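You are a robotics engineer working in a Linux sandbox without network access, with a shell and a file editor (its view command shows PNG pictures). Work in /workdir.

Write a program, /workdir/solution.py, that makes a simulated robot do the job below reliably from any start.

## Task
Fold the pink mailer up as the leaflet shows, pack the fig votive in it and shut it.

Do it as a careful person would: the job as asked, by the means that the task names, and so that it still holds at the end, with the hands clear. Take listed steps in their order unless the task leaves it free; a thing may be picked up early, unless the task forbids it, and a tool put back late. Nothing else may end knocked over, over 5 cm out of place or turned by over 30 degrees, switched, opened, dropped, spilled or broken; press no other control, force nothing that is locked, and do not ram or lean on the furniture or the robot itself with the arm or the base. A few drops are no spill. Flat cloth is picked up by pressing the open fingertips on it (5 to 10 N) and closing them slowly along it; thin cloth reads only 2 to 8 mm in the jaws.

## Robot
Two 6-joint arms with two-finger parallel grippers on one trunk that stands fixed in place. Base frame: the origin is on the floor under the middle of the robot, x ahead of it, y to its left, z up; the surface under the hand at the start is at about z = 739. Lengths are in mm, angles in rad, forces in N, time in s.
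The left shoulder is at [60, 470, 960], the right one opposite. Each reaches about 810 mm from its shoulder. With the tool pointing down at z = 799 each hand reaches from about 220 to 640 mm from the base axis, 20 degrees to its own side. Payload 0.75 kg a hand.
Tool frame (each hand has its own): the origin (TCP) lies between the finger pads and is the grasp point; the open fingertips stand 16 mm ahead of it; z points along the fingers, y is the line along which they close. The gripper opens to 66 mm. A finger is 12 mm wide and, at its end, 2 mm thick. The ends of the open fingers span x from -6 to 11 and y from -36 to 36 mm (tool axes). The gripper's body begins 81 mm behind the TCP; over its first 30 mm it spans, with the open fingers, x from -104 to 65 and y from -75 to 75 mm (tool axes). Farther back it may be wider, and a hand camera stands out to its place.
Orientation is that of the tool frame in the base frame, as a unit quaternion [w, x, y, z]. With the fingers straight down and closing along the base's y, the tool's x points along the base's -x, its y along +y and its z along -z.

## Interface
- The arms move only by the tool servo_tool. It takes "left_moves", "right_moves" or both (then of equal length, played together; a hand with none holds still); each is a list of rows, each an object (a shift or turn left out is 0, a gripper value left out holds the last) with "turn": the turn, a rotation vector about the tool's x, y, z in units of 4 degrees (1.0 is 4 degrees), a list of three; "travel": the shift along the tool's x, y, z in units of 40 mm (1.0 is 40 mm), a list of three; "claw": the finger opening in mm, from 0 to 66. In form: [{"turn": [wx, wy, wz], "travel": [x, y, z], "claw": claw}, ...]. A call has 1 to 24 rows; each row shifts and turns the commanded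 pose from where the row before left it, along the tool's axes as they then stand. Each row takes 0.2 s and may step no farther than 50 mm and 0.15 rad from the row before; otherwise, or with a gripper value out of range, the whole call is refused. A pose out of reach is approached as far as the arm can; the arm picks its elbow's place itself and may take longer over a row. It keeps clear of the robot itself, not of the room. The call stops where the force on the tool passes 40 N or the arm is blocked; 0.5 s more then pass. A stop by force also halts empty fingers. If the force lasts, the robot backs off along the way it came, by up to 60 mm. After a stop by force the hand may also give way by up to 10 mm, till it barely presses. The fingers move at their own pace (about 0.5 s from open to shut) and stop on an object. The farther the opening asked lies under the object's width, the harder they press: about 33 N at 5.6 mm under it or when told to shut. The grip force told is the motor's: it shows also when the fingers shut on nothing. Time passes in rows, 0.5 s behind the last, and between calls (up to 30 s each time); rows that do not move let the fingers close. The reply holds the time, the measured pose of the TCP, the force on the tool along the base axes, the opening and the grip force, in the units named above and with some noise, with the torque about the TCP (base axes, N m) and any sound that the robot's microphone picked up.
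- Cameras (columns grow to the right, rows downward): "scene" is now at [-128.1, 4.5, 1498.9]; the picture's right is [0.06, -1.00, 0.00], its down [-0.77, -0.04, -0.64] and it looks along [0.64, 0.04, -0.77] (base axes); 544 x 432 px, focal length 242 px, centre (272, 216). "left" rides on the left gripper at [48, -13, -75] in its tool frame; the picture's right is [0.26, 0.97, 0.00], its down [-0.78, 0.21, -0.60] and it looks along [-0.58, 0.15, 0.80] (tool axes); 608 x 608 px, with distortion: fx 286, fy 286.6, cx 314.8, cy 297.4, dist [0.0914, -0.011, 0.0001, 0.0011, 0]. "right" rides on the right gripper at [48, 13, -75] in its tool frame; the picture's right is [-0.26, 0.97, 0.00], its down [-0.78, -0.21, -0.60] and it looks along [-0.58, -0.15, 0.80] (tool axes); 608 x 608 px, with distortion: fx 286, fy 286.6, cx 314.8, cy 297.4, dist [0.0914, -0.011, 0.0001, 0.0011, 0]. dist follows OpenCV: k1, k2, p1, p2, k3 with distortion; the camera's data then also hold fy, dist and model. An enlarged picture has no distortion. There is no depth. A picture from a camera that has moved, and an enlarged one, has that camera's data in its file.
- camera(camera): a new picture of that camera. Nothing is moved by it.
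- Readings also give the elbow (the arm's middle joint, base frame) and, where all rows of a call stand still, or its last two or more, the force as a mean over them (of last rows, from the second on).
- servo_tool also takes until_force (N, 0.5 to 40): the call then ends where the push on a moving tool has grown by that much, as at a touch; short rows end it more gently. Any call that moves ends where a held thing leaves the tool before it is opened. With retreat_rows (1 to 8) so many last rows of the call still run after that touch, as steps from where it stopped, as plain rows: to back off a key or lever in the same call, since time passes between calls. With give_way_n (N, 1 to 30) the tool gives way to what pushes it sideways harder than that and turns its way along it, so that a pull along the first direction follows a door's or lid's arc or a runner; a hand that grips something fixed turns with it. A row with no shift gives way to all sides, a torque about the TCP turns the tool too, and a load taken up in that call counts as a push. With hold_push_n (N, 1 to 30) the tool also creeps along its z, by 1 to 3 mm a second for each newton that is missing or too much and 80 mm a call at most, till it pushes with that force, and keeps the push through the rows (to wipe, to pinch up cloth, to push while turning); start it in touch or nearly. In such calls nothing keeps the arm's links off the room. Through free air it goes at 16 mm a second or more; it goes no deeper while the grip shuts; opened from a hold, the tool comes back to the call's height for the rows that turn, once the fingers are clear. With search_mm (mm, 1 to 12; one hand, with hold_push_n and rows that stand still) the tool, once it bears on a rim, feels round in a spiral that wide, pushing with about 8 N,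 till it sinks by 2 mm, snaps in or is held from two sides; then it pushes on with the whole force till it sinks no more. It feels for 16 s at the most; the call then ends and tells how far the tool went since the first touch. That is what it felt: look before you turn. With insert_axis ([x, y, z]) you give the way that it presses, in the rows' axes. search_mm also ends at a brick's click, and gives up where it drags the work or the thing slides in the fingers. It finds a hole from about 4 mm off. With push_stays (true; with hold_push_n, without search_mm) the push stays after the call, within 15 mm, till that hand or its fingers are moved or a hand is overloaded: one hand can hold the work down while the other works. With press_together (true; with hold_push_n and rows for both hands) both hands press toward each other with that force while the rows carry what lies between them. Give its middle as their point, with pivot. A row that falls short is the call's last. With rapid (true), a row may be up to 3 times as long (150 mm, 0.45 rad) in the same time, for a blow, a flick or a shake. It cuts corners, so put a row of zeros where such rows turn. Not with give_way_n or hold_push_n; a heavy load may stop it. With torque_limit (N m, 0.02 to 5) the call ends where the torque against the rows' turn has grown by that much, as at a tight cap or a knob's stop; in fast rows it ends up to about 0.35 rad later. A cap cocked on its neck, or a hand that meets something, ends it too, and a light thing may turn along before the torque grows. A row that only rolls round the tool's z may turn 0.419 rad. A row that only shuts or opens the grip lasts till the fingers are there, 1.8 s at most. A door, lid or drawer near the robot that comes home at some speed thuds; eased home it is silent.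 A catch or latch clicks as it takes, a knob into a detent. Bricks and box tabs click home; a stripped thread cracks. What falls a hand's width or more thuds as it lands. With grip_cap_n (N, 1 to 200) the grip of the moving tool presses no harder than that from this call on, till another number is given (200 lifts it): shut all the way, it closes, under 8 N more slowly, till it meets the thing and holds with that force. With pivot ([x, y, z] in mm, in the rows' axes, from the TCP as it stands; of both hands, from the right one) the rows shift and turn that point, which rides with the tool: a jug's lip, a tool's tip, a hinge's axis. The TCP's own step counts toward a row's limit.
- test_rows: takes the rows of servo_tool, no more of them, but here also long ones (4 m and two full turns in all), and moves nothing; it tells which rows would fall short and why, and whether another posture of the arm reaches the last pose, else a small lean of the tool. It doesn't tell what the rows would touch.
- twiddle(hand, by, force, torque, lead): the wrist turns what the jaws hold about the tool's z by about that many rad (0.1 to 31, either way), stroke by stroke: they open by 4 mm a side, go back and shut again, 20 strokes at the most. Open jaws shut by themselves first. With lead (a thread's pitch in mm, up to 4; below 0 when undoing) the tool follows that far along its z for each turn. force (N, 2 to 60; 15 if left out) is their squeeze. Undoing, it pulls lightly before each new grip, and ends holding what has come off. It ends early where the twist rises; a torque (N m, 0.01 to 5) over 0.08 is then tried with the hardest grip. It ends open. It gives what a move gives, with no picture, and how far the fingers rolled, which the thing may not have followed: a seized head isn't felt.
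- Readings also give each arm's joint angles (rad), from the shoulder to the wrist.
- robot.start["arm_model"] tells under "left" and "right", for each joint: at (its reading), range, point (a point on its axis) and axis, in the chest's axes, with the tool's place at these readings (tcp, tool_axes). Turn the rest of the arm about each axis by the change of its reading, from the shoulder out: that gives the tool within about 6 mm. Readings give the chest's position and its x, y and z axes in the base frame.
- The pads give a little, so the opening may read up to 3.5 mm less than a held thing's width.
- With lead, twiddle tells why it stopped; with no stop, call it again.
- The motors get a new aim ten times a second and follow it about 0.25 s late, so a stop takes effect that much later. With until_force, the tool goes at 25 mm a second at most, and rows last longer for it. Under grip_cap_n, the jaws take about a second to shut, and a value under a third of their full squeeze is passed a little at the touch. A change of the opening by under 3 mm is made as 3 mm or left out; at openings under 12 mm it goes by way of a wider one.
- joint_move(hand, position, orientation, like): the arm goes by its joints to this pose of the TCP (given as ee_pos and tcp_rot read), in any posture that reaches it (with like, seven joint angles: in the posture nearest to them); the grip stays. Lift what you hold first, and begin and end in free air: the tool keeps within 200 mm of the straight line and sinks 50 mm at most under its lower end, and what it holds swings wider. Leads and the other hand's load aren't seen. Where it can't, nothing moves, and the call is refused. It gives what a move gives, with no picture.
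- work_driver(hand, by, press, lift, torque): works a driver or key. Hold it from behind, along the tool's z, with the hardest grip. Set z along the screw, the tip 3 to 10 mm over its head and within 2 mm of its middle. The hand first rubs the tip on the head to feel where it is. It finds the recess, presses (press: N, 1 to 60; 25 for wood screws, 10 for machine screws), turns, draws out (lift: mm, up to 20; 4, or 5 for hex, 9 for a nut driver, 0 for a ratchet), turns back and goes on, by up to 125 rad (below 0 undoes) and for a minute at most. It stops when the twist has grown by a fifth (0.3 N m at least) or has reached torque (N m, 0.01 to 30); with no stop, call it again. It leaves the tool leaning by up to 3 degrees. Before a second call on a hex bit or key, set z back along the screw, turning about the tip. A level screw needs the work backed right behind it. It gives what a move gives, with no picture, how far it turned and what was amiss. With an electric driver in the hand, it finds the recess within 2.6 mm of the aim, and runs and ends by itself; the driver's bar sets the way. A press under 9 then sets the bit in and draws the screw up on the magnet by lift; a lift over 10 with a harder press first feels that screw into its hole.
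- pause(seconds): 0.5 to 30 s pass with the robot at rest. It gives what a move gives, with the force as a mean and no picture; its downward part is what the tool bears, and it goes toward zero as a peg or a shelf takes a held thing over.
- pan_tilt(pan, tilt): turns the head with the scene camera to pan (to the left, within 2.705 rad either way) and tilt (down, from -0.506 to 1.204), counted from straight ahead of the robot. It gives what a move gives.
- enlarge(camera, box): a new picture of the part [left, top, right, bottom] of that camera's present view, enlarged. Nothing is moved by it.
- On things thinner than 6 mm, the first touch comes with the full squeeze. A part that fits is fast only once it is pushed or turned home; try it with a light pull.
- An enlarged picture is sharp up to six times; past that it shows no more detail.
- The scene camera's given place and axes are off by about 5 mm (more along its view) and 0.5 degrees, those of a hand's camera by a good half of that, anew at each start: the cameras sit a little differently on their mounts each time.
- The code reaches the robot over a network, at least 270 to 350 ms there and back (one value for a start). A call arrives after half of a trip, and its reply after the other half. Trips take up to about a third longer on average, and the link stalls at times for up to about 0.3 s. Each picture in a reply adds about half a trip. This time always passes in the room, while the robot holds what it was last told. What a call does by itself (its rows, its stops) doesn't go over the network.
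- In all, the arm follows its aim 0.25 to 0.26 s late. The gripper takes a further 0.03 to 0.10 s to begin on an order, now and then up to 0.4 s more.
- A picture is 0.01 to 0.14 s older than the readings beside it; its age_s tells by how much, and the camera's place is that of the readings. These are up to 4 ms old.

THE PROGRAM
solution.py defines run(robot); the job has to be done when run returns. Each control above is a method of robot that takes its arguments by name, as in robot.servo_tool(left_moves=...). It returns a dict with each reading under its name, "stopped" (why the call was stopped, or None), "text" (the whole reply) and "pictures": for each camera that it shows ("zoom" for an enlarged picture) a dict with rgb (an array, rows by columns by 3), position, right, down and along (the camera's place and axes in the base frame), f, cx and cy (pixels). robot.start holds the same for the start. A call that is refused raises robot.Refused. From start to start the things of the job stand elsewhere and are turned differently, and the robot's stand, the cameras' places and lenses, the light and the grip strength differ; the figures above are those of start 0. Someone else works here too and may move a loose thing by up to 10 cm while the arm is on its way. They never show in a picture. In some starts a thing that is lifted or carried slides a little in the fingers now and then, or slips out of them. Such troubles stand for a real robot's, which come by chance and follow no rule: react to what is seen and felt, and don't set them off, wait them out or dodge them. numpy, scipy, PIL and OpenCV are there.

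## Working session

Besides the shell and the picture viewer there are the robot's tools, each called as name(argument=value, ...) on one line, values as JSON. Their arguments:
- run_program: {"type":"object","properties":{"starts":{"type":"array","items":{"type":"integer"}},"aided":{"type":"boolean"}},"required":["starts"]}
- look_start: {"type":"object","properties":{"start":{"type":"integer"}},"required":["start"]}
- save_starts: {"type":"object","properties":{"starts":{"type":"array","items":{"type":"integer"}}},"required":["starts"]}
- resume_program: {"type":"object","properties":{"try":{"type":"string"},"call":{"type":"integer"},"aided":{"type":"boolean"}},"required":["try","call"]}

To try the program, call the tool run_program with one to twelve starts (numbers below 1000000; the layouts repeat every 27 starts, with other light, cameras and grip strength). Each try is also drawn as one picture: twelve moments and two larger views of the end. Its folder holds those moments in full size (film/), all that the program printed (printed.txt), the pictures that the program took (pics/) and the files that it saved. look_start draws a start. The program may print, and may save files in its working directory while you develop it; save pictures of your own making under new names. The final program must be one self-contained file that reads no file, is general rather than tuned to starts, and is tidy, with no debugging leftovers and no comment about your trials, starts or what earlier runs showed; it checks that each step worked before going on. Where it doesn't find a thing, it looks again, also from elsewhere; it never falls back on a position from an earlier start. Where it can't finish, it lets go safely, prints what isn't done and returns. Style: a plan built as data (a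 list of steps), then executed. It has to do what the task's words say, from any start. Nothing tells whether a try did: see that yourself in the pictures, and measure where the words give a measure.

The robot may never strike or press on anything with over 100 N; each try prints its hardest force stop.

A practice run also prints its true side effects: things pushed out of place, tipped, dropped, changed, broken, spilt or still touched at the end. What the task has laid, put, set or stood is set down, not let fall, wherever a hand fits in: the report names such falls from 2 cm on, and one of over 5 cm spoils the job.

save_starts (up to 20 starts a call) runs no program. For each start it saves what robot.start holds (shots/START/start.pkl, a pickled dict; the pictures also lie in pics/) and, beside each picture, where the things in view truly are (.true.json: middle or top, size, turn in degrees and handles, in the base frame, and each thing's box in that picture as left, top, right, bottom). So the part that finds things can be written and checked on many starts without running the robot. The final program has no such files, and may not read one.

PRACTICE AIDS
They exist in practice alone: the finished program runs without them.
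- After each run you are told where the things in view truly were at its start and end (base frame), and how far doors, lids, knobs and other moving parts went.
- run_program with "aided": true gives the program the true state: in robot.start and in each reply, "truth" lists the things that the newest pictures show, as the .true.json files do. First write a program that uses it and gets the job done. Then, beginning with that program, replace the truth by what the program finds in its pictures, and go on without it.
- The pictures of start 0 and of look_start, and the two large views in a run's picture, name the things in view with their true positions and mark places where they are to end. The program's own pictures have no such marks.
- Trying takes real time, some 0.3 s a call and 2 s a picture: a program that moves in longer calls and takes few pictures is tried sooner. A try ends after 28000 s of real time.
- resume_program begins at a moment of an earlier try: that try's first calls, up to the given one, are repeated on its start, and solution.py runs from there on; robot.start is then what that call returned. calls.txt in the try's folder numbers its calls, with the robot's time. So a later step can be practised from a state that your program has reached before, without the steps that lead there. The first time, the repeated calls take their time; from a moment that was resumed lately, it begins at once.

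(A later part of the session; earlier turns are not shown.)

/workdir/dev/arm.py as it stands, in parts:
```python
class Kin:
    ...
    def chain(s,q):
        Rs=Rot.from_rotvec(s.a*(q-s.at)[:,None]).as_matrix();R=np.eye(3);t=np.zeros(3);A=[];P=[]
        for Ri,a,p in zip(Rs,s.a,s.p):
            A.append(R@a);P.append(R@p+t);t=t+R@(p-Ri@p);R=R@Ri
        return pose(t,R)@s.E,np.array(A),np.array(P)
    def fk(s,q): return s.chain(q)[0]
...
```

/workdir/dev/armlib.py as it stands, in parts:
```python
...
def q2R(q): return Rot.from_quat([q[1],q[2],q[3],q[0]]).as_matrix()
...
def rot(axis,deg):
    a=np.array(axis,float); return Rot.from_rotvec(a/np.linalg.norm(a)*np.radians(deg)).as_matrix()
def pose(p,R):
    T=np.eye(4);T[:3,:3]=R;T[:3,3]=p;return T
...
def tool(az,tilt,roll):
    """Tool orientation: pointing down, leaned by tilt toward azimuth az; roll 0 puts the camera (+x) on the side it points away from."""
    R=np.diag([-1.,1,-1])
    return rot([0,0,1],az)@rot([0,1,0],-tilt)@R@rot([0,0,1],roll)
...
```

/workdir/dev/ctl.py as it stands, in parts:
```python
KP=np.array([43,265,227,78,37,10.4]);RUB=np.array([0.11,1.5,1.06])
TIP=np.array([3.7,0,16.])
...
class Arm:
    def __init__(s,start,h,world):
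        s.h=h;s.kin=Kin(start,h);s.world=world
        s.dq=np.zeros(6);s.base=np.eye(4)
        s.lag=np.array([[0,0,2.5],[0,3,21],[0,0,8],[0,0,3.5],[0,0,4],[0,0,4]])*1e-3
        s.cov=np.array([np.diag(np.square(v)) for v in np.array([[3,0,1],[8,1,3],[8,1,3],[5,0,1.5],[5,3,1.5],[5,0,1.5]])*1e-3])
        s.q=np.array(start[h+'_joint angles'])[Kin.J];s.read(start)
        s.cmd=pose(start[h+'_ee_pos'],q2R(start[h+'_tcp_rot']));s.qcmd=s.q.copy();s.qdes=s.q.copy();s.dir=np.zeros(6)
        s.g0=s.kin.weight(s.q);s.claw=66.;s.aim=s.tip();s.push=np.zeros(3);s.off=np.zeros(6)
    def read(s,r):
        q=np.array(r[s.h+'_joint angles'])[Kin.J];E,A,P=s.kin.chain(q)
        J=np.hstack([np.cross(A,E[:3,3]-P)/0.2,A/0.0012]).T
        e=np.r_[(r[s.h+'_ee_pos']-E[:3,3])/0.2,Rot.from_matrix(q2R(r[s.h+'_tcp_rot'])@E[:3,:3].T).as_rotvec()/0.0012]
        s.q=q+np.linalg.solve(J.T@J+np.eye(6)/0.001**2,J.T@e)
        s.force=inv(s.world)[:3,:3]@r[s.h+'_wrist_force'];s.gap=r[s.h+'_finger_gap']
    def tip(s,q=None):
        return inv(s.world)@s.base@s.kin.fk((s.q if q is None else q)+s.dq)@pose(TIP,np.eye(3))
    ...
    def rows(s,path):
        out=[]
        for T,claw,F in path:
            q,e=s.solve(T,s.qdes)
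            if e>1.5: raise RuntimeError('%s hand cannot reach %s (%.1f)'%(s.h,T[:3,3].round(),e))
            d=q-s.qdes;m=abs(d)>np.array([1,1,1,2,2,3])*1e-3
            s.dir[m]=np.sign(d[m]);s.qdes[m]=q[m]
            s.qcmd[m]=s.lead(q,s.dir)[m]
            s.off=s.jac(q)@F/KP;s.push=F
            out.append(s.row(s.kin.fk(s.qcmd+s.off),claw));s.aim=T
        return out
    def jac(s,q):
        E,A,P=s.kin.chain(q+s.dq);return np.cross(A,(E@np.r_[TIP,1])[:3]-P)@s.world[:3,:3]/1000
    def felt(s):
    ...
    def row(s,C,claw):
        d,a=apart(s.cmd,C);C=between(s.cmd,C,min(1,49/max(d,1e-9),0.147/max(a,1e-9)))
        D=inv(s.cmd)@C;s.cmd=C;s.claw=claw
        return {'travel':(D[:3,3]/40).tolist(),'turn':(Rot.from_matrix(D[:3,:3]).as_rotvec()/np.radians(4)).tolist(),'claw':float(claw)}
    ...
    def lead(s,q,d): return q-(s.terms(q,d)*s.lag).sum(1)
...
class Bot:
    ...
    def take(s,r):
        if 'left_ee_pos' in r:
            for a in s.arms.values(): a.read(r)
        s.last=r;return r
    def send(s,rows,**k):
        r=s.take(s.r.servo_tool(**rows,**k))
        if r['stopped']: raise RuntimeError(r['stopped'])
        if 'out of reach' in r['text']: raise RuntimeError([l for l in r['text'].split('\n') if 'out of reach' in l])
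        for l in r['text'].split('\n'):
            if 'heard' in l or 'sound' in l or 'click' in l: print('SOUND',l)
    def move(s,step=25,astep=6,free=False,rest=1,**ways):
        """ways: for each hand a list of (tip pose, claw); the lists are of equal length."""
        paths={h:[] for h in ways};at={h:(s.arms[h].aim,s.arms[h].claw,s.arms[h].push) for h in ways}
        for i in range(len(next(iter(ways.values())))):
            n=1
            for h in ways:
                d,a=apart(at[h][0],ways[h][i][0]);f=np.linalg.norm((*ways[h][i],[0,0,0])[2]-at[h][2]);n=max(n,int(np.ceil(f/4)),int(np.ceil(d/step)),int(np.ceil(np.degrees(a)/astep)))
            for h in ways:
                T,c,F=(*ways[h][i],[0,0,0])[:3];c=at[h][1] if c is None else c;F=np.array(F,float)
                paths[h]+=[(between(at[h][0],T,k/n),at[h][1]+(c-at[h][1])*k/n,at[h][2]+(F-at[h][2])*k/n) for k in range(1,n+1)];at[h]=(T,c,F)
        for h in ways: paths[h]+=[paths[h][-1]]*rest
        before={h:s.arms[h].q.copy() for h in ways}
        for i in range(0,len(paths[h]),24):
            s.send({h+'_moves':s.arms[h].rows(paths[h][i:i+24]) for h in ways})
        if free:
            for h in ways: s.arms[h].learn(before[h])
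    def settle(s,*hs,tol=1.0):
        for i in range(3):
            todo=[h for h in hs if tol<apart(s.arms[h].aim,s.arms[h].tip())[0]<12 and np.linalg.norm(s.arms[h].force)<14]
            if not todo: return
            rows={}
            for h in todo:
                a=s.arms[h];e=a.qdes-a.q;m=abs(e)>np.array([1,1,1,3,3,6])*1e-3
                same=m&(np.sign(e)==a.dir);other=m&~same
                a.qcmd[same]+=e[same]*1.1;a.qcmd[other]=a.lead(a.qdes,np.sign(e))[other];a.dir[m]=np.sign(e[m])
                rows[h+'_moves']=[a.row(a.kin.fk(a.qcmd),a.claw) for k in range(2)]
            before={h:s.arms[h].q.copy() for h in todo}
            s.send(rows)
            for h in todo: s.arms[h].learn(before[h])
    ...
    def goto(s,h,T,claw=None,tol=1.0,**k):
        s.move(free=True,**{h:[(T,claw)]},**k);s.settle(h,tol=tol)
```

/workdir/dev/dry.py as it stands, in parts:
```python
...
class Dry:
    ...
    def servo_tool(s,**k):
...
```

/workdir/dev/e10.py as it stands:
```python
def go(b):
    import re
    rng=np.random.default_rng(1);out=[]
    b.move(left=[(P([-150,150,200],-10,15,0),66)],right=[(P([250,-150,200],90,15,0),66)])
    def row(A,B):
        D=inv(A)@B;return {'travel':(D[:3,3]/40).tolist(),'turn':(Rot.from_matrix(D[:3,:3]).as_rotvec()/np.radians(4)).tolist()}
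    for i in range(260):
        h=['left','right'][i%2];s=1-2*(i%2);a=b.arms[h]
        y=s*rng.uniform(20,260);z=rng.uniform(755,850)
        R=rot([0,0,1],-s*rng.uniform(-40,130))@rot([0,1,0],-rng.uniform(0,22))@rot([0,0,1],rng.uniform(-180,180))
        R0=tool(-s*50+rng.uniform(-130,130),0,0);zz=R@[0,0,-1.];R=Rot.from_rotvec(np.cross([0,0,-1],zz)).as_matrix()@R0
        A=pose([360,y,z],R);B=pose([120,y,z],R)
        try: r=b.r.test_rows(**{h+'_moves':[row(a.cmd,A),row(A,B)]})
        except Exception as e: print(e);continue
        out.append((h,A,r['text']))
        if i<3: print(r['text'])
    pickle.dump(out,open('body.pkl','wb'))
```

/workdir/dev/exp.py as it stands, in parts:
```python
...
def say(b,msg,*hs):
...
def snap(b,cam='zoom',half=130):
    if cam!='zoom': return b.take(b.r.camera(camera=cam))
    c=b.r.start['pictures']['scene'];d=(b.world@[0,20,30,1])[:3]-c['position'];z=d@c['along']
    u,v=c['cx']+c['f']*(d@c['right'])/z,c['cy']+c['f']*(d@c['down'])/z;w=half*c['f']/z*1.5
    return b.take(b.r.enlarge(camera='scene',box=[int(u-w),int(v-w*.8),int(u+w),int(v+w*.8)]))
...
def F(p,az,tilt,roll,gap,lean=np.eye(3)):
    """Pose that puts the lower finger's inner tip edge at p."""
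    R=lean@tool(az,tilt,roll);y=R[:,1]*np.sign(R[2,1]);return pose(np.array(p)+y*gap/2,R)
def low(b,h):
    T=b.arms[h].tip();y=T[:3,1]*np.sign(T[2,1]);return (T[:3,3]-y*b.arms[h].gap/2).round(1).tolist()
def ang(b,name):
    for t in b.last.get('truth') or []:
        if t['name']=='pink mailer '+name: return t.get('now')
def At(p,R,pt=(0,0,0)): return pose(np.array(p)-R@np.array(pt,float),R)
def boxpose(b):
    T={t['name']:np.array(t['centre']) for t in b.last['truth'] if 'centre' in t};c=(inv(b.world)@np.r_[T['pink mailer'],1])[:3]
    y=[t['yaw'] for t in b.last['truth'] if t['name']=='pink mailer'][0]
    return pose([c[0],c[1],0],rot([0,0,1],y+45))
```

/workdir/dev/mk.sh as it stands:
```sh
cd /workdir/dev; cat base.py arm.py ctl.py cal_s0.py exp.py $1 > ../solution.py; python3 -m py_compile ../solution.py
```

View /workdir/pics/a.png

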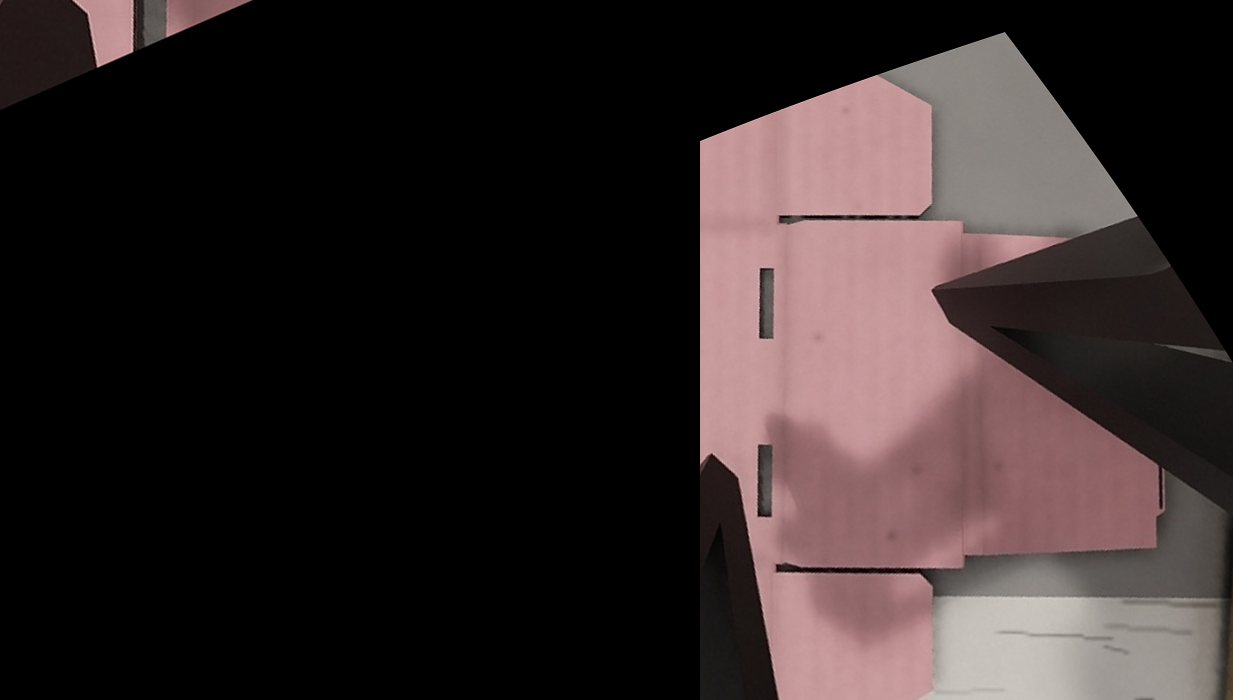

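```bash
cd /workdir/dev; python3 - <<'E'
s=open('ctl.py').read()
s=s.replace("s.off=s.jac(q)@F/KP;s.push=F","s.off=s.jac(q,s.point)@F/KP;s.push=F")
s=s.replace("""    def jac(s,q):
        E,A,P=s.kin.chain(q+s.dq);return np.cross(A,(E@np.r_[TIP,1])[:3]-P)""","""    def jac(s,q,point=0):
        E,A,P=s.kin.chain(q+s.dq);return np.cross(A,(E@np.r_[TIP+point,1])[:3]-P)""")
s=s.replace("s.off=np.zeros(6)\n","s.off=np.zeros(6);s.point=np.zeros(3)\n",1)
s=s.replace("def move(s,step=25,astep=6,free=False,rest=1,**ways):","def move(s,step=25,astep=6,free=False,rest=1,opts={},**ways):")
s=s.replace("for h in ways})\n        if free","for h in ways},**opts)\n        if free")
open('ctl.py','w').write(s)
E
cat > e12.py <<'E'
def go(b):
    g=50;H=lambda z,u,v:P([u,v,z],-5,22,0)
    def tipat(u,v,z,T=(0,0,0)): return (B@F([u,v,z],90,20,90,g),g,T)
    B=np.eye(4);L=b.L
    def X(a,z,gap): return At([-40,-53.5,z],rot([1,0,0],-a)@tool(0,0,0),[0,gap/2,0])
    b.move(left=[(X(-2.7,100,66),66)],right=[tipat(100,-240,120)],free=True)
    b.goto('left',X(-2.7,30,66));b.goto('left',X(-2.7,10,66));say(b,'over','left')
    L.point=np.array([0,33,0.])
    b.move(left=[(X(-2.7,4.5,66),66),(X(-2.7,4.5,66),66,[0,0,-20])],step=3);say(b,'press %s'%low(b,'left'),'left')
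    b.send({'left_moves':[L.row(L.cmd,0) for i in range(4)]},grip_cap_n=8);say(b,'shut %s gap %.1f %.1f'%(low(b,'left'),L.gap,b.last['left_grasp_force']),'left')
    for a in [4,10,16,22,28,34,40]:
        b.move(left=[(X(a,4.5,61),0,[0,0,-20])],astep=3,rest=0);say(b,'rot %d %s gap %.1f %.1f'%(a,low(b,'left'),L.gap,b.last['left_grasp_force']),'left')
        if L.gap<50: break
    b.move(left=[(X(a,4.5,61),66),(X(a,4.5,61),66)],rest=3,opts={'grip_cap_n':200});b.move(left=[(X(a,60,61),66),(X(0,90,61),66)]);say(b,'free');B=boxpose(b);L.point*=0
    if (ang(b,'front wall') or 0)<6: return
    b.goto('left',B@H(60,-60,38),0);b.goto('left',B@H(15,-60,38));b.move(left=[(B@H(4.5,-60,38),0,[0,0,-24])],step=3)
    def arc(a,s=9,out=0):
        c,n=np.cos(np.radians(a)),np.sin(np.radians(a));d=np.radians(25 if a<65 else 90-a)
        return tipat(50,-56.5-(58+out)*c-1.5*n+s*np.sin(d),2.5+(58+out)*n-1.5*c-s*np.cos(d))
    b.goto('right',arc(25,9,10)[0]);b.move(right=[arc(8,6,10),arc(8,5,0)],step=3)
    back=10
    for a,wait in [(45,0),(90,0),(90,30),(110,0),(130,0),(150,0),(170,0),(185,0)]:
        b.move(right=[arc(k,6 if k<66 else 14,-1) for k in list(range(back,a,10))+[a]],step=5);say(b,'arc %d'%a,'right')
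        if wait: b.take(b.r.pause(seconds=wait));say(b,' held','right')
        back=int(a*.6-22)
        b.move(right=[arc(k,6 if k<66 else 14) for k in list(range(a,back,-10))+[back]],step=8);say(b,' back')
    snap(b)
    b.take(b.r.pause(seconds=30));say(b,' wait')
E
sh mk.sh e12.py; python3 dry.py
```

```text
dry ok 38 calls 69 s
```

run_program(starts=[0], aided=true)

```text
start 0: the program ran to its end; ended at 29 s after 14 calls; force stops 0; side effects: none; picture: runs/028_start0/film.png
truly, at the start (base frame, mm): pink mailer middle [392.0, 53.0, 742.0], turned -45.0 degrees; fig votive middle [608.0, -151.0, 768.0], turned 139.0 degrees; pink mailer inside top [395.0, 56.0, 744.0], turned -45.0 degrees; pink mailer left back ear middle [375.0, 191.0, 743.0], turned to -0.0 degrees (shut 90.0, open 0.0); pink mailer left lid wing middle [444.0, 244.0, 743.0], turned to 0.0 degrees (shut 90.0, open 0.0); pink mailer left outer wall middle [309.0, 137.0, 742.0], turned to -0.0 degrees (shut 90.0, open 0.0); pink mailer left wall top middle [286.0, 160.0, 742.0], turned to -0.0 degrees (shut 90.0, open 0.0); pink mailer back wall middle [453.0, 114.0, 743.0], turned to 0.2 degrees (shut 90.0, open 0.0); pink mailer left inner wall middle [263.0, 183.0, 742.0], turned to -0.0 degrees (shut 90.0, open 0.0); grey silicone mat middle [482.0, 125.0, 741.0], turned -135.0 degrees; pink mailer lid middle [513.0, 174.0, 743.0], turned to 0.1 degrees (shut 90.0, open 0.0); pink mailer right front ear middle [410.0, -84.0, 742.0], turned to 0.0 degrees (shut 90.0, open 0.0); pink mailer front wall middle [332.0, -7.0, 742.0], turned to 0.0 degrees (shut 90.0, open 0.0); pink mailer left front ear middle [255.0, 71.0, 742.0], turned to 0.0 degrees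 (shut 90.0, open 0.0); pink mailer tuck flap middle [570.0, 231.0, 744.0], turned to -0.0 degrees (shut 90.0, open 0.0); pink mailer right outer wall middle [476.0, -30.0, 742.0], turned to -0.0 degrees (shut 90.0, open 0.0)
truly, at the end (base frame, mm): pink mailer middle [391.0, 52.0, 742.0], turned -45.0 degrees; fig votive middle [608.0, -151.0, 768.0], turned 139.0 degrees; pink mailer inside top [394.0, 55.0, 744.0], turned -45.0 degrees; pink mailer front wall middle [331.0, -9.0, 742.0], turned to 0.1 degrees (shut 90.0, open 0.0); pink mailer left front ear middle [253.0, 70.0, 742.0], turned to 0.1 degrees (shut 90.0, open 0.0); pink mailer left outer wall middle [307.0, 135.0, 742.0], turned to 0.0 degrees (shut 90.0, open 0.0); pink mailer left wall top middle [284.0, 158.0, 742.0], turned to 0.0 degrees (shut 90.0, open 0.0); pink mailer right front ear middle [409.0, -85.0, 742.0], turned to 0.0 degrees (shut 90.0, open 0.0); pink mailer left inner wall middle [261.0, 181.0, 742.0], turned to 0.0 degrees (shut 90.0, open 0.0); pink mailer back wall middle [452.0, 113.0, 743.0], turned to 0.4 degrees (shut 90.0, open 0.0); pink mailer right outer wall middle [475.0, -31.0, 742.0], turned to 0.0 degrees (shut 90.0, open 0.0); pink mailer left back ear middle [373.0, 190.0, 743.0], turned to 0.0 degrees (shut 90.0, open 0.0); pink mailer right wall top middle [498.0, -54.0, 742.0], turned to 0.0 degrees (shut 90.0, open 0.0); grey silicone mat middle [482.0, 125.0, 741.0], turned -135.0 degrees; pink mailer right back ear middle [529.0, 35.0, 743.0], turned to 0.0 degrees (shut 90.0, open 0.0); pink mailer right inner wall middle [521.0, -77.0, 742.0], turned to 0.0 degrees (shut 90.0, open 0.0)
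truly, parts that move: pink mailer left back ear turns from 90 (shut) to 0 (open) degrees: -0 at the start, -0 to -0 on the way, 0 at the end; pink mailer left lid wing turns from 90 (shut) to 0 (open) degrees: 0 at the start, 0 to 0 on the way, 0 at the end; pink mailer left outer wall turns from 90 (shut) to 0 (open) degrees: -0 at the start, -0 to 0.1 on the way, 0 at the end; pink mailer left wall top turns from 90 (shut) to 0 (open) degrees: -0 at the start, -0 to -0 on the way, 0 at the end; pink mailer back wall turns from 90 (shut) to 0 (open) degrees: 0.2 at the start, 0.2 to 0.4 on the way, 0.4 at the end; pink mailer left inner wall turns from 90 (shut) to 0 (open) degrees: -0 at the start, -0 to -0 on the way, 0 at the end; pink mailer lid turns from 90 (shut) to 0 (open) degrees: 0.1 at the start, 0.1 to 0.1 on the way, 0.1 at the end; pink mailer right front ear turns from 90 (shut) to 0 (open) degrees: 0 at the start, 0 to 0 on the way, 0 at the end
over box [0, 0, 1] 0/0 | l [-39.6, -86.6, 8.2] e[0.4, -0.1, -0.2] F[-2, 1, 1]
press [-40.4, -119.5, 0.7] box [0, 0, 1] 0/0 | l [-40.4, -86.7, 2.0] e[-0.4, -0.3, -0.9] F[5, -1, 24]
shut [-40.5, -119.5, 0.9] gap 62.7 6.6 box [0, -1, 1] 0/0 | l [-40.6, -88.1, 2.1] e[-0.6, -1.7, -0.9] F[-2, 0, 21]
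rot 4 [-40.8, -57.6, 3.3] gap 43.4 0.6 box [0, -1, 1] 0/0 | l [-40.8, -79.2, 4.7] e[-0.8, 4.7, -1.9] F[-1, 3, 12]
free box [0, -1, 1] 0/0
```

```bash
cd /workdir/dev; python3 - <<'E'
s=open('e12.py').read()
s=s.replace("for a in [4,10,16,22,28,34,40]:","for a in [-2.3,-1.9,-1.5,-1,0,2,4,10,16,22,28,34,40]:")
open('e12.py','w').write(s)
s=open('ctl.py').read()
s=s.replace("s.qcmd[m]=s.lead(q,s.dir)[m]","s.qcmd[m]=s.lead(q,s.dir)[m]")
open('ctl.py','w').write(s)
E
sh mk.sh e12.py; python3 dry.py
```

```text
dry ok 38 calls 69 s
```

run_program(starts=[0], aided=true)

```text
start 0: the program ran to its end; ended at 185 s after 56 calls; force stops 0; side effects: vt mailer is still touched; picture: runs/029_start0/film.png
truly, at the start (base frame, mm): pink mailer middle [392.0, 53.0, 742.0], turned -45.0 degrees; fig votive middle [608.0, -151.0, 768.0], turned 139.0 degrees; pink mailer inside top [395.0, 56.0, 744.0], turned -45.0 degrees; pink mailer left back ear middle [375.0, 191.0, 743.0], turned to -0.0 degrees (shut 90.0, open 0.0); pink mailer left lid wing middle [444.0, 244.0, 743.0], turned to 0.0 degrees (shut 90.0, open 0.0); pink mailer left outer wall middle [309.0, 137.0, 742.0], turned to -0.0 degrees (shut 90.0, open 0.0); pink mailer left wall top middle [286.0, 160.0, 742.0], turned to -0.0 degrees (shut 90.0, open 0.0); pink mailer back wall middle [453.0, 114.0, 743.0], turned to 0.2 degrees (shut 90.0, open 0.0); pink mailer left inner wall middle [263.0, 183.0, 742.0], turned to -0.0 degrees (shut 90.0, open 0.0); grey silicone mat middle [482.0, 125.0, 741.0], turned -135.0 degrees; pink mailer lid middle [513.0, 174.0, 743.0], turned to 0.1 degrees (shut 90.0, open 0.0); pink mailer right front ear middle [410.0, -84.0, 742.0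], turned to 0.0 degrees (shut 90.0, open 0.0); pink mailer front wall middle [332.0, -7.0, 742.0], turned to 0.0 degrees (shut 90.0, open 0.0); pink mailer left front ear middle [255.0, 71.0, 742.0], turned to 0.0 degrees (shut 90.0, open 0.0); pink mailer tuck flap middle [570.0, 231.0, 744.0], turned to -0.0 degrees (shut 90.0, open 0.0); pink mailer right outer wall middle [476.0, -30.0, 742.0], turned to -0.0 degrees (shut 90.0, open 0.0)
truly, at the end (base frame, mm): pink mailer middle [395.0, 58.0, 742.0], turned -44.0 degrees; fig votive middle [608.0, -151.0, 768.0], turned 139.0 degrees; pink mailer inside top [398.0, 60.0, 744.0], turned -44.0 degrees; pink mailer left back ear middle [376.0, 195.0, 743.0], turned to 0.2 degrees (shut 90.0, open 0.0); pink mailer left outer wall middle [311.0, 140.0, 742.0], turned to 0.2 degrees (shut 90.0, open 0.0); pink mailer front wall middle [355.0, 17.0, 771.0], turned to 90.3 degrees (shut 90.0, open 0.0); pink mailer right front ear middle [419.0, -67.0, 770.0], turned to -38.5 degrees (shut 90.0, open 0.0); pink mailer back wall middle [455.0, 119.0, 743.0], turned to 0.4 degrees (shut 90.0, open 0.0); pink mailer left wall top middle [287.0, 163.0, 742.0], turned to -0.0 degrees (shut 90.0, open 0.0); pink mailer right outer wall middle [479.0, -25.0, 742.0], turned to 0.3 degrees (shut 90.0, open 0.0); grey silicone mat middle [482.0, 125.0, 741.0], turned -135.0 degrees; pink mailer left front ear middle [270.0, 79.0, 770.0], turned to -38.5 degrees (shut 90.0, open 0.0); pink mailer left inner wall middle [264.0, 186.0, 742.0], turned to -0.0 degrees (shut 90.0, open 0.0); pink mailer right wall top middle [503.0, -48.0, 743.0], turned to -0.0 degrees (shut 90.0, open 0.0); pink mailer left lid wing middle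 [444.0, 249.0, 743.0], turned to 0.0 degrees (shut 90.0, open 0.0); pink mailer lid middle [514.0, 179.0, 743.0], turned to -0.0 degrees (shut 90.0, open 0.0)
truly, parts that move: pink mailer left back ear turns from 90 (shut) to 0 (open) degrees: -0 at the start, -0 to 0.2 on the way, 0.2 at the end; pink mailer left lid wing turns from 90 (shut) to 0 (open) degrees: 0 at the start, 0 to 0 on the way, 0 at the end; pink mailer left outer wall turns from 90 (shut) to 0 (open) degrees: -0 at the start, -0 to 0.3 on the way, 0.2 at the end; pink mailer left wall top turns from 90 (shut) to 0 (open) degrees: -0 at the start, -0 to -0 on the way, -0 at the end; pink mailer back wall turns from 90 (shut) to 0 (open) degrees: 0.2 at the start, 0.1 to 0.4 on the way, 0.4 at the end; pink mailer left inner wall turns from 90 (shut) to 0 (open) degrees: -0 at the start, -0 to -0 on the way, -0 at the end; pink mailer lid turns from 90 (shut) to 0 (open) degrees: 0.1 at the start, 0 to 0.1 on the way, -0 at the end; pink mailer right front ear turns from 90 (shut) to 0 (open) degrees: 0 at the start, -77.5 to 0 on the way, -38.5 at the end
p 57.0 9.1 box [0, -1, 1] 0/0 f=1 | l [-42.1, -89.0, 2.5] e[-2.1, -5.0, -1.2] F[3, -4, 16]
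rot -1 [-42.1, -117.5, 2.3] gap 57.0 8.9 box [0, -1, 1] 0/0 f=2 | l [-42.0, -89.0, 2.7] e[-2.0, -5.0, -1.3] F[5, -4, 14]
rot 0 [-42.2, -60.4, 3.0] gap 57.0 8.8 box [0, -1, 1] 0/0 f=3 | l [-42.2, -88.9, 3.3] e[-2.2, -4.9, -1.2] F[5, -4, 15]
rot 2 [-42.2, -60.4, 3.0] gap 57.0 8.8 box [0, -1, 1] 0/0 f=5 | l [-42.2, -88.9, 4.2] e[-2.2, -4.9, -1.3] F[5, -4, 14]
rot 4 [-42.1, -60.3, 3.1] gap 57.0 8.6 box [0, -1, 1] 0/0 f=6 | l [-42.1, -88.8, 5.2] e[-2.1, -4.8, -1.4] F[5, -4, 14]
rot 10 [-42.3, -60.0, 3.3] gap 57.0 8.8 box [0, -1, 1] 0/0 f=12 | l [-42.3, -88.0, 8.3] e[-2.3, -4.5, -1.5] F[6, -4, 14]
rot 16 [-42.4, -59.9, 3.3] gap 56.8 8.3 box [0, -1, 1] 0/0 f=18 | l [-42.4, -87.2, 11.1] e[-2.4, -4.4, -1.8] F[1, -3, 13]
rot 22 [-42.8, -59.8, 4.1] gap 56.4 7.5 box [0, -1, 1] 0/0 f=24 | l [-43.0, -86.0, 14.6] e[-3.0, -4.2, -1.4] F[3, -2, 11]
rot 28 [-43.2, -59.4, 3.6] gap 56.3 7.1 box [-1, -1, 1] 0/0 f=30 | l [-43.4, -84.3, 16.7] e[-3.4, -3.8, -2.1] F[-2, -2, 18]
rot 34 [-42.8, -59.0, 3.8] gap 56.3 7.1 box [-1, -1, 1] 0/0 f=35 | l [-43.0, -82.5, 19.4] e[-3.0, -3.7, -2.1] F[-6, -2, 22]
rot 40 [-42.7, -58.8, 4.0] gap 56.3 7.0 box [-1, -1, 1] 0/0 f=41 | l [-42.9, -80.5, 21.9] e[-2.9, -3.7, -2.2] F[-10, 0, 23]
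free box [-1, 3, 1] -1/0 f=14 
arc 45 box [-1, 3, 1] 0/0 f=36 | r [48.6, -74.7, 39.2] e[1.3, -4.9, -5.6] F[0, -5, -4]
 back box [-1, 3, 1] 0/0 f=18 
arc 90 box [-1, 4, 1] 0/0 f=82 | r [47.1, -34.6, 53.0] e[-0.9, -2.1, -1.1] F[1, -10, -3]
 back box [-1, 4, 1] 0/0 f=40 
arc 90 box [-1, 4, 1] 0/0 f=84 | r [47.6, -33.3, 53.5] e[-0.4, -0.8, -0.5] F[2, -8, -1]
 held box [-1, 4, 1] 0/0 f=86 | r [47.9, -31.5, 52.7] e[-0.0, 1.1, -1.4] F[0, 3, -2]
 back box [-1, 4, 1] 0/0 f=50 
arc 110 box [-1, 4, 1] 0/0 f=103 | r [47.6, -19.0, 53.5] e[-0.6, -1.3, 1.5] F[1, -8, -1]
 back box [-1, 4, 1] 0/0 f=55 
arc 130 box [-1, 4, 1] 0/0 f=124 | r [47.5, -4.3, 47.1] e[-1.0, 0.3, 2.2] F[1, -7, -2]
 back box [-1, 4, 1] 0/0 f=64 
arc 150 box [-1, 4, 1] 0/0 f=140 Rfe=-9 Lfe=-9 | r [47.9, 5.0, 39.5] e[-0.8, -0.5, 5.7] F[2, -11, 3]
 back box [-1, 4, 1] 0/0 f=74 
arc 170 box [-1, 5, 1] 1/0 Rfe=-42 f=151 Lfe=-42 | r [48.6, 12.6, 32.6] e[-0.1, 1.5, 12.6] F[3, -15, 10]
 back box [-1, 5, 1] 1/0 f=84 Rfe=-27 Lfe=-27 
arc 185 box [-1, 5, 1] 1/0 Rfe=-78 f=161 Lfe=-78 | r [47.4, 14.5, 25.8] e[-1.4, 2.6, 17.0] F[3, -18, 15]
 back box [-1, 5, 1] 1/0 f=90 Rfe=-38 Lfe=-38 
 wait box [-1, 6, 1] 1/0 f=90 Rfe=-38 Lfe=-38
```

```bash
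cd /workdir/dev; cat > e13.py <<'E'
def go(b):
    L=b.L;D=[0,0,-20]
    def X(a,z,gap,v=-53.5): return At([-40,v,z],rot([1,0,0],-a)@tool(0,0,0),[0,gap/2,0])
    b.move(left=[(X(-2.7,100,66),66)],free=True)
    b.goto('left',X(-2.7,30,66));b.goto('left',X(-2.7,10,66))
    L.point=np.array([0,33,0.])
    b.move(left=[(X(-2.7,4.5,66),66),(X(-2.7,4.5,66),66,D)],step=3)
    b.send({'left_moves':[L.row(L.cmd,0) for i in range(4)]},grip_cap_n=8)
    for a in [-2.2,-1.7,-1.2,-.5]: b.move(left=[(X(a,4,60),0,D)],rest=0)
    def s(m): 
        T=L.tip();say(b,'%s f2 %s gap %.1f %.1f'%(m,(T@[0,L.gap/2,0,1])[1:3].round(1),L.gap,b.last['left_grasp_force']))
    b.move(left=[(X(a,3.5,57),0,D) for a in range(0,51,5)],astep=3);s('50')
    b.take(b.r.pause(seconds=5));s('held')
    b.move(left=[(X(a,3.5,57),0,D) for a in [45,40,35]]+[(X(35,3.5,66),66,D)]*3+[(X(a,3.5,66),66,D) for a in range(30,-1,-5)]);s('free')
    L.point=np.zeros(3)
    for g in [56,50,44,36,28,20,12,4]:
        L.point=np.array([0,g/2,0]);b.move(left=[(X(2,3.5,g),g-3 if g>5 else 0,D)],step=2,opts={'grip_cap_n':20 if g>30 else 200});s('close %d'%g)
    for wait in [0,2,5,15,30,60,120]:
        b.move(left=[(X(a,3.5,4),0,D) for a in range(0,46,9)],astep=5,rest=0);s('45')
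        for i in range(0,wait,30): b.take(b.r.pause(seconds=min(30,wait-i)))
        if wait: s(' held %d'%wait)
        b.move(left=[(X(a,3.5,4),0,D) for a in range(36,-1,-9)]+[(X(2,3.5,34),34,D)],astep=5,step=4,rest=2);s('  free')
        b.move(left=[(X(2,3.5,4),0,D)],step=4,rest=2)
    b.move(left=[(X(2,3.5,34),34,D),(X(2,5,34),34),(X(2,90,34),34)],step=8);s('end')
E
sh mk.sh e13.py; python3 dry.py
```

```text
dry ok 56 calls 71 s
```

run_program(starts=[0], aided=true)

```text
start 0: the program ran to its end; ended at 46 s after 21 calls; force stops 0; side effects: vt mailer front is still touched; picture: runs/030_start0/film.png
truly, at the start (base frame, mm): pink mailer middle [392.0, 53.0, 742.0], turned -45.0 degrees; fig votive middle [608.0, -151.0, 768.0], turned 139.0 degrees; pink mailer inside top [395.0, 56.0, 744.0], turned -45.0 degrees; pink mailer left back ear middle [375.0, 191.0, 743.0], turned to -0.0 degrees (shut 90.0, open 0.0); pink mailer left lid wing middle [444.0, 244.0, 743.0], turned to 0.0 degrees (shut 90.0, open 0.0); pink mailer left outer wall middle [309.0, 137.0, 742.0], turned to -0.0 degrees (shut 90.0, open 0.0); pink mailer left wall top middle [286.0, 160.0, 742.0], turned to -0.0 degrees (shut 90.0, open 0.0); pink mailer back wall middle [453.0, 114.0, 743.0], turned to 0.2 degrees (shut 90.0, open 0.0); pink mailer left inner wall middle [263.0, 183.0, 742.0], turned to -0.0 degrees (shut 90.0, open 0.0); grey silicone mat middle [482.0, 125.0, 741.0], turned -135.0 degrees; pink mailer lid middle [513.0, 174.0, 743.0], turned to 0.1 degrees (shut 90.0, open 0.0); pink mailer right front ear middle [410.0, -84.0, 742.0], turned to 0.0 degrees (shut 90.0, open 0.0); pink mailer front wall middle [332.0, -7.0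, 742.0], turned to 0.0 degrees (shut 90.0, open 0.0); pink mailer left front ear middle [255.0, 71.0, 742.0], turned to 0.0 degrees (shut 90.0, open 0.0); pink mailer tuck flap middle [570.0, 231.0, 744.0], turned to -0.0 degrees (shut 90.0, open 0.0); pink mailer right outer wall middle [476.0, -30.0, 742.0], turned to -0.0 degrees (shut 90.0, open 0.0)
truly, at the end (base frame, mm): pink mailer middle [392.0, 54.0, 742.0], turned -44.0 degrees; fig votive middle [608.0, -151.0, 768.0], turned 139.0 degrees; pink mailer inside top [395.0, 57.0, 744.0], turned -44.0 degrees; pink mailer front wall middle [338.0, -2.0, 762.0], turned to 43.7 degrees (shut 90.0, open 0.0); pink mailer left front ear middle [259.0, 75.0, 762.0], turned to 0.0 degrees (shut 90.0, open 0.0); pink mailer left outer wall middle [307.0, 136.0, 743.0], turned to 0.8 degrees (shut 90.0, open 0.0); pink mailer left wall top middle [283.0, 159.0, 743.0], turned to 0.0 degrees (shut 90.0, open 0.0); pink mailer right front ear middle [418.0, -77.0, 762.0], turned to 0.0 degrees (shut 90.0, open 0.0); pink mailer left inner wall middle [260.0, 181.0, 744.0], turned to -0.0 degrees (shut 90.0, open 0.0); pink mailer back wall middle [452.0, 116.0, 743.0], turned to 0.5 degrees (shut 90.0, open 0.0); pink mailer right outer wall middle [477.0, -28.0, 742.0], turned to 0.2 degrees (shut 90.0, open 0.0); pink mailer left back ear middle [371.0, 191.0, 743.0], turned to 0.0 degrees (shut 90.0, open 0.0); grey silicone mat middle [482.0, 125.0, 741.0], turned -135.0 degrees; pink mailer right wall top middle [501.0, -50.0, 742.0], turned to 0.0 degrees (shut 90.0, open 0.0); pink mailer right back ear middle [530.0, 39.0, 743.0], turned to 0.0 degrees (shut 90.0, open 0.0); pink mailer right inner wall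 middle [524.0, -73.0, 743.0], turned to -0.0 degrees (shut 90.0, open 0.0)
truly, parts that move: pink mailer left back ear turns from 90 (shut) to 0 (open) degrees: -0 at the start, -0 to -0 on the way, 0 at the end; pink mailer left lid wing turns from 90 (shut) to 0 (open) degrees: 0 at the start, 0 to 0 on the way, 0 at the end; pink mailer left outer wall turns from 90 (shut) to 0 (open) degrees: -0 at the start, -0 to 0.8 on the way, 0.8 at the end; pink mailer left wall top turns from 90 (shut) to 0 (open) degrees: -0 at the start, -0 to -0 on the way, 0 at the end; pink mailer back wall turns from 90 (shut) to 0 (open) degrees: 0.2 at the start, 0.2 to 0.5 on the way, 0.5 at the end; pink mailer left inner wall turns from 90 (shut) to 0 (open) degrees: -0 at the start, -0 to -0 on the way, -0 at the end; pink mailer lid turns from 90 (shut) to 0 (open) degrees: 0.1 at the start, 0.1 to 0.1 on the way, 0.1 at the end; pink mailer right front ear turns from 90 (shut) to 0 (open) degrees: 0 at the start, 0 to 0 on the way, 0 at the end
50 f2 [-58.5   3.9] gap 56.4 7.9 box [0, -1, 1] 0/0 f=51 
held f2 [-58.6   3.9] gap 56.4 7.6 box [0, -1, 1] 0/0 f=51 
free f2 [-57.7   2.8] gap 65.5 0.0 box [-1, 1, 1] 1/0 f=26 
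close 56 f2 [-57.9   3.2] gap 52.5 0.1 box [-1, 1, 1] 1/0 f=25 
close 50 f2 [-58.9   3.8] gap 49.0 13.2 box [-1, 1, 1] 1/0 f=30 
ERR stopped in row 3 (left hand): the held thing left the tool; the commanded pose is now the measured one
```

```bash
cd /workdir/dev; python3 - <<'E'
s=open('ctl.py').read()
s=s.replace("out.append(s.row(s.kin.fk(s.qcmd+s.off),claw));s.aim=T","out.append((s.kin.fk(s.qcmd+s.off),claw));s.aim=T;s.claw=claw")
a=s.index("    def send(s,rows,**k):");b=s.index("    def move(s,")
s=s[:a]+'''    def send(s,goals,**k):
        while len(next(iter(goals.values()))):
            r=s.take(s.r.servo_tool(**{h+'_moves':[s.arms[h].row(*g) for g in goals[h][:24]] for h in goals},**k));done=24
            for l in r['text'].split('\\n'):
                if 'heard' in l or 'sound' in l or 'click' in l: print('SOUND',l)
            if r['stopped']:
                if 'left the tool' not in r['stopped']: raise RuntimeError(r['stopped'])
                done=int(re.search(r'row (\\d+)',r['stopped'])[1])-1;print('  (slip at %d)'%done)
                for h in goals: s.arms[h].cmd=pose(r[h+'_ee_pos'],q2R(r[h+'_tcp_rot']))
            if 'out of reach' in r['text']: raise RuntimeError([l for l in r['text'].split('\\n') if 'out of reach' in l])
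            goals={h:g[done:] for h,g in goals.items()}
'''+s[b:]
a=s.index("        for i in range(0,len(paths[h]),24):");b=s.index("        if free:")
s=s[:a]+"        s.send({h:s.arms[h].rows(paths[h]) for h in ways},**opts)\n"+s[b:]
s=s.replace("rows[h+'_moves']=[a.row(a.kin.fk(a.qcmd),a.claw) for k in range(2)]","rows[h]=[(a.kin.fk(a.qcmd),a.claw)]*2")
s='import re\n'+s
open('ctl.py','w').write(s)
s=open('e13.py').read()
s=s.replace("b.send({'left_moves':[L.row(L.cmd,0) for i in range(4)]},grip_cap_n=8)","b.send({'left':[(L.cmd,0)]*4},grip_cap_n=8);L.claw=0")
s=s.replace("-2.7","-2.0").replace("[-2.2,-1.7,-1.2,-.5]","[-1.6,-1.2,-.5]")
open('e13.py','w').write(s)
E
sh mk.sh e13.py; python3 dry.py
```

```text
dry ok 55 calls 71 s
```

run_program(starts=[0], aided=true)

```text
start 0: the program ran to its end; ended at 60 s after 25 calls; force stops 1, the hardest at 40 N; side effects: vt mailer is still touched; vt mailer front is still touched; picture: runs/031_start0/film.png
truly, at the start (base frame, mm): pink mailer middle [392.0, 53.0, 742.0], turned -45.0 degrees; fig votive middle [608.0, -151.0, 768.0], turned 139.0 degrees; pink mailer inside top [395.0, 56.0, 744.0], turned -45.0 degrees; pink mailer left back ear middle [375.0, 191.0, 743.0], turned to -0.0 degrees (shut 90.0, open 0.0); pink mailer left lid wing middle [444.0, 244.0, 743.0], turned to 0.0 degrees (shut 90.0, open 0.0); pink mailer left outer wall middle [309.0, 137.0, 742.0], turned to -0.0 degrees (shut 90.0, open 0.0); pink mailer left wall top middle [286.0, 160.0, 742.0], turned to -0.0 degrees (shut 90.0, open 0.0); pink mailer back wall middle [453.0, 114.0, 743.0], turned to 0.2 degrees (shut 90.0, open 0.0); pink mailer left inner wall middle [263.0, 183.0, 742.0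], turned to -0.0 degrees (shut 90.0, open 0.0); grey silicone mat middle [482.0, 125.0, 741.0], turned -135.0 degrees; pink mailer lid middle [513.0, 174.0, 743.0], turned to 0.1 degrees (shut 90.0, open 0.0); pink mailer right front ear middle [410.0, -84.0, 742.0], turned to 0.0 degrees (shut 90.0, open 0.0); pink mailer front wall middle [332.0, -7.0, 742.0], turned to 0.0 degrees (shut 90.0, open 0.0); pink mailer left front ear middle [255.0, 71.0, 742.0], turned to 0.0 degrees (shut 90.0, open 0.0); pink mailer tuck flap middle [570.0, 231.0, 744.0], turned to -0.0 degrees (shut 90.0, open 0.0); pink mailer right outer wall middle [476.0, -30.0, 742.0], turned to -0.0 degrees (shut 90.0, open 0.0)
truly, at the end (base frame, mm): pink mailer middle [396.0, 53.0, 746.0], turned -43.0 degrees; fig votive middle [608.0, -151.0, 768.0], turned 139.0 degrees; pink mailer inside top [399.0, 56.0, 747.0], turned -43.0 degrees; pink mailer front wall middle [369.0, 24.0, 773.0], turned to 122.7 degrees (shut 90.0, open 0.0); pink mailer left front ear middle [288.0, 98.0, 772.0], turned to -0.4 degrees (shut 90.0, open 0.0); pink mailer left outer wall middle [309.0, 133.0, 746.0], turned to 0.8 degrees (shut 90.0, open 0.0); pink mailer left wall top middle [285.0, 155.0, 747.0], turned to -0.0 degrees (shut 90.0, open 0.0); pink mailer back wall middle [454.0, 116.0, 743.0], turned to 4.1 degrees (shut 90.0, open 0.0); pink mailer right front ear middle [450.0, -51.0, 772.0], turned to -0.1 degrees (shut 90.0, open 0.0); pink mailer left back ear middle [373.0, 189.0, 743.0], turned to 0.2 degrees (shut 90.0, open 0.0); pink mailer left inner wall middle [261.0, 177.0, 747.0], turned to -0.0 degrees (shut 90.0, open 0.0); pink mailer right outer wall middle [483.0, -27.0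, 746.0], turned to 0.9 degrees (shut 90.0, open 0.0); grey silicone mat middle [482.0, 125.0, 741.0], turned -135.0 degrees; pink mailer right wall top middle [507.0, -49.0, 747.0], turned to -0.0 degrees (shut 90.0, open 0.0); pink mailer right back ear middle [534.0, 40.0, 743.0], turned to 0.0 degrees (shut 90.0, open 0.0); pink mailer lid middle [512.0, 178.0, 743.0], turned to 0.0 degrees (shut 90.0, open 0.0)
truly, parts that move: pink mailer left back ear turns from 90 (shut) to 0 (open) degrees: -0 at the start, -0 to 0.2 on the way, 0.2 at the end; pink mailer left lid wing turns from 90 (shut) to 0 (open) degrees: 0 at the start, 0 to 0 on the way, 0 at the end; pink mailer left outer wall turns from 90 (shut) to 0 (open) degrees: -0 at the start, -0 to 0.8 on the way, 0.8 at the end; pink mailer left wall top turns from 90 (shut) to 0 (open) degrees: -0 at the start, -0 to -0 on the way, -0 at the end; pink mailer back wall turns from 90 (shut) to 0 (open) degrees: 0.2 at the start, -0.1 to 4.1 on the way, 4.1 at the end; pink mailer left inner wall turns from 90 (shut) to 0 (open) degrees: -0 at the start, -0 to -0 on the way, -0 at the end; pink mailer lid turns from 90 (shut) to 0 (open) degrees: 0.1 at the start, 0 to 0.1 on the way, 0 at the end; pink mailer right front ear turns from 90 (shut) to 0 (open) degrees: 0 at the start, -0.1 to 0 on the way, -0.1 at the end
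50 f2 [-56.2   4.3] gap 57.0 9.6 box [0, 0, 1] 0/0 f=51 
held f2 [-56.4   4.4] gap 56.8 10.0 box [1, 1, 1] 0/0 f=51 
free f2 [-55.7   2.9] gap 65.8 0.0 box [-1, 2, 1] 1/0 f=26 
close 56 f2 [-55.6   3.2] gap 53.0 0.1 box [-1, 2, 1] 1/0 f=25 
close 50 f2 [-57.3   3.9] gap 50.0 8.8 box [-1, 2, 1] 1/0 f=26 
close 44 f2 [-60.6   6. ] gap 45.2 15.4 box [-1, 2, 1] 1/0 f=29 
close 36 f2 [-60.6   6.1] gap 44.9 18.1 box [-1, 2, 1] 1/0 f=29 
close 28 f2 [-60.8  14.1] gap 25.7 12.5 box [0, 4, 1] 0/0 f=54 
  (slip at 2)
close 20 f2 [-50.5   8.3] gap 18.2 4.1 box [-1, 8, 1] 0/0 f=69 
close 12 f2 [-52.5   8. ] gap 9.7 5.1 box [-1, 5, 1] 0/0 f=78 
close 4 f2 [-53.8   7.1] gap 2.0 27.3 box [-1, 3, 1] 0/0 f=90 
45 f2 [-50.5   4.7] gap 1.9 26.6 box [-1, 2, 1] 0/0 f=133 
  free f2 [-48.8   3.1] gap 34.7 2.0 box [-1, 4, 1] 0/0 f=70 
ERR stopped in row 11 (left hand): the force on the tool passed its limit at 40 N (the readings are from after the stop); the commanded pose is now the measured one
```

```bash
cd /workdir/dev; cat > e13.py <<'E'
def go(b):
    L=b.L;D=[0,0,-17]
    def X(a,z,gap,v=-53.5): return At([-40,v,z],rot([1,0,0],-a)@tool(0,0,0),[0,gap/2,0])
    b.move(left=[(X(-2.0,100,66),66)],free=True)
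    b.goto('left',X(-2.0,30,66));b.goto('left',X(-2.0,10,66))
    L.point=np.array([0,33,0.])
    b.move(left=[(X(-2.0,4.5,66),66),(X(-2.0,4.5,66),66,D)],step=3)
    b.send({'left':[(L.cmd,0)]*4},grip_cap_n=8);L.claw=0
    for a in [-1.6,-1.2,-.5]: b.move(left=[(X(a,4,60),0,D)],rest=0)
    def s(m): 
        T=L.tip();say(b,'%s f2 %s gap %.1f %.1f F%s'%(m,(T@[0,L.gap/2,0,1])[1:3].round(1),L.gap,b.last['left_grasp_force'],L.force.round()))
    b.move(left=[(X(a,3.5,57),0,D) for a in range(0,51,5)],astep=3);s('50')
    b.move(left=[(X(a,3.5,57),0,D) for a in [45,40,35]]+[(X(35,3.5,66),66,D)]*3+[(X(a,3.5,66),66,D) for a in range(30,-1,-5)]);s('free')
    b.move(left=[(X(0,3.5,50),0,D)],step=3,rest=3);s('regrip')
    b.move(left=[(X(a,3.5,50),0,D) for a in range(0,51,5)],astep=3);s('50')
    b.move(left=[(X(a,3.5,50),0,D) for a in [45,40,35]]+[(X(35,3.5,66),66,D)]*3+[(X(a,3.5,66),66,D) for a in range(30,-1,-5)]);s('free')
    for g in [44,36,28,20,12,4]:
        L.point=np.array([0,g/2,0]);b.move(left=[(X(2,3.5,g),g-3 if g>5 else 0,D)],step=2,opts={'grip_cap_n':20 if g>30 else 200});s('close %d'%g)
    E=[0,0,-5]
    for wait in [0,3,10,30,60,120]:
        b.move(left=[(X(a,3.5,4),0,E) for a in range(0,46,9)],astep=5,rest=0);s('45')
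        for i in range(0,wait,30): b.take(b.r.pause(seconds=min(30,wait-i)))
        b.move(left=[(X(a,3.5,4),0,E) for a in range(36,-1,-9)]+[(X(2,3.5,34),34,E)],astep=5,step=4,rest=2);s('  free %d'%wait)
        b.move(left=[(X(2,3.5,4),0,E)],step=4,rest=2)
    b.move(left=[(X(2,3.5,34),34,E),(X(2,5,34),34),(X(2,90,34),34)],step=8);s('end')
E
sh mk.sh e13.py; python3 dry.py
```

```text
dry ok 51 calls 72 s
```

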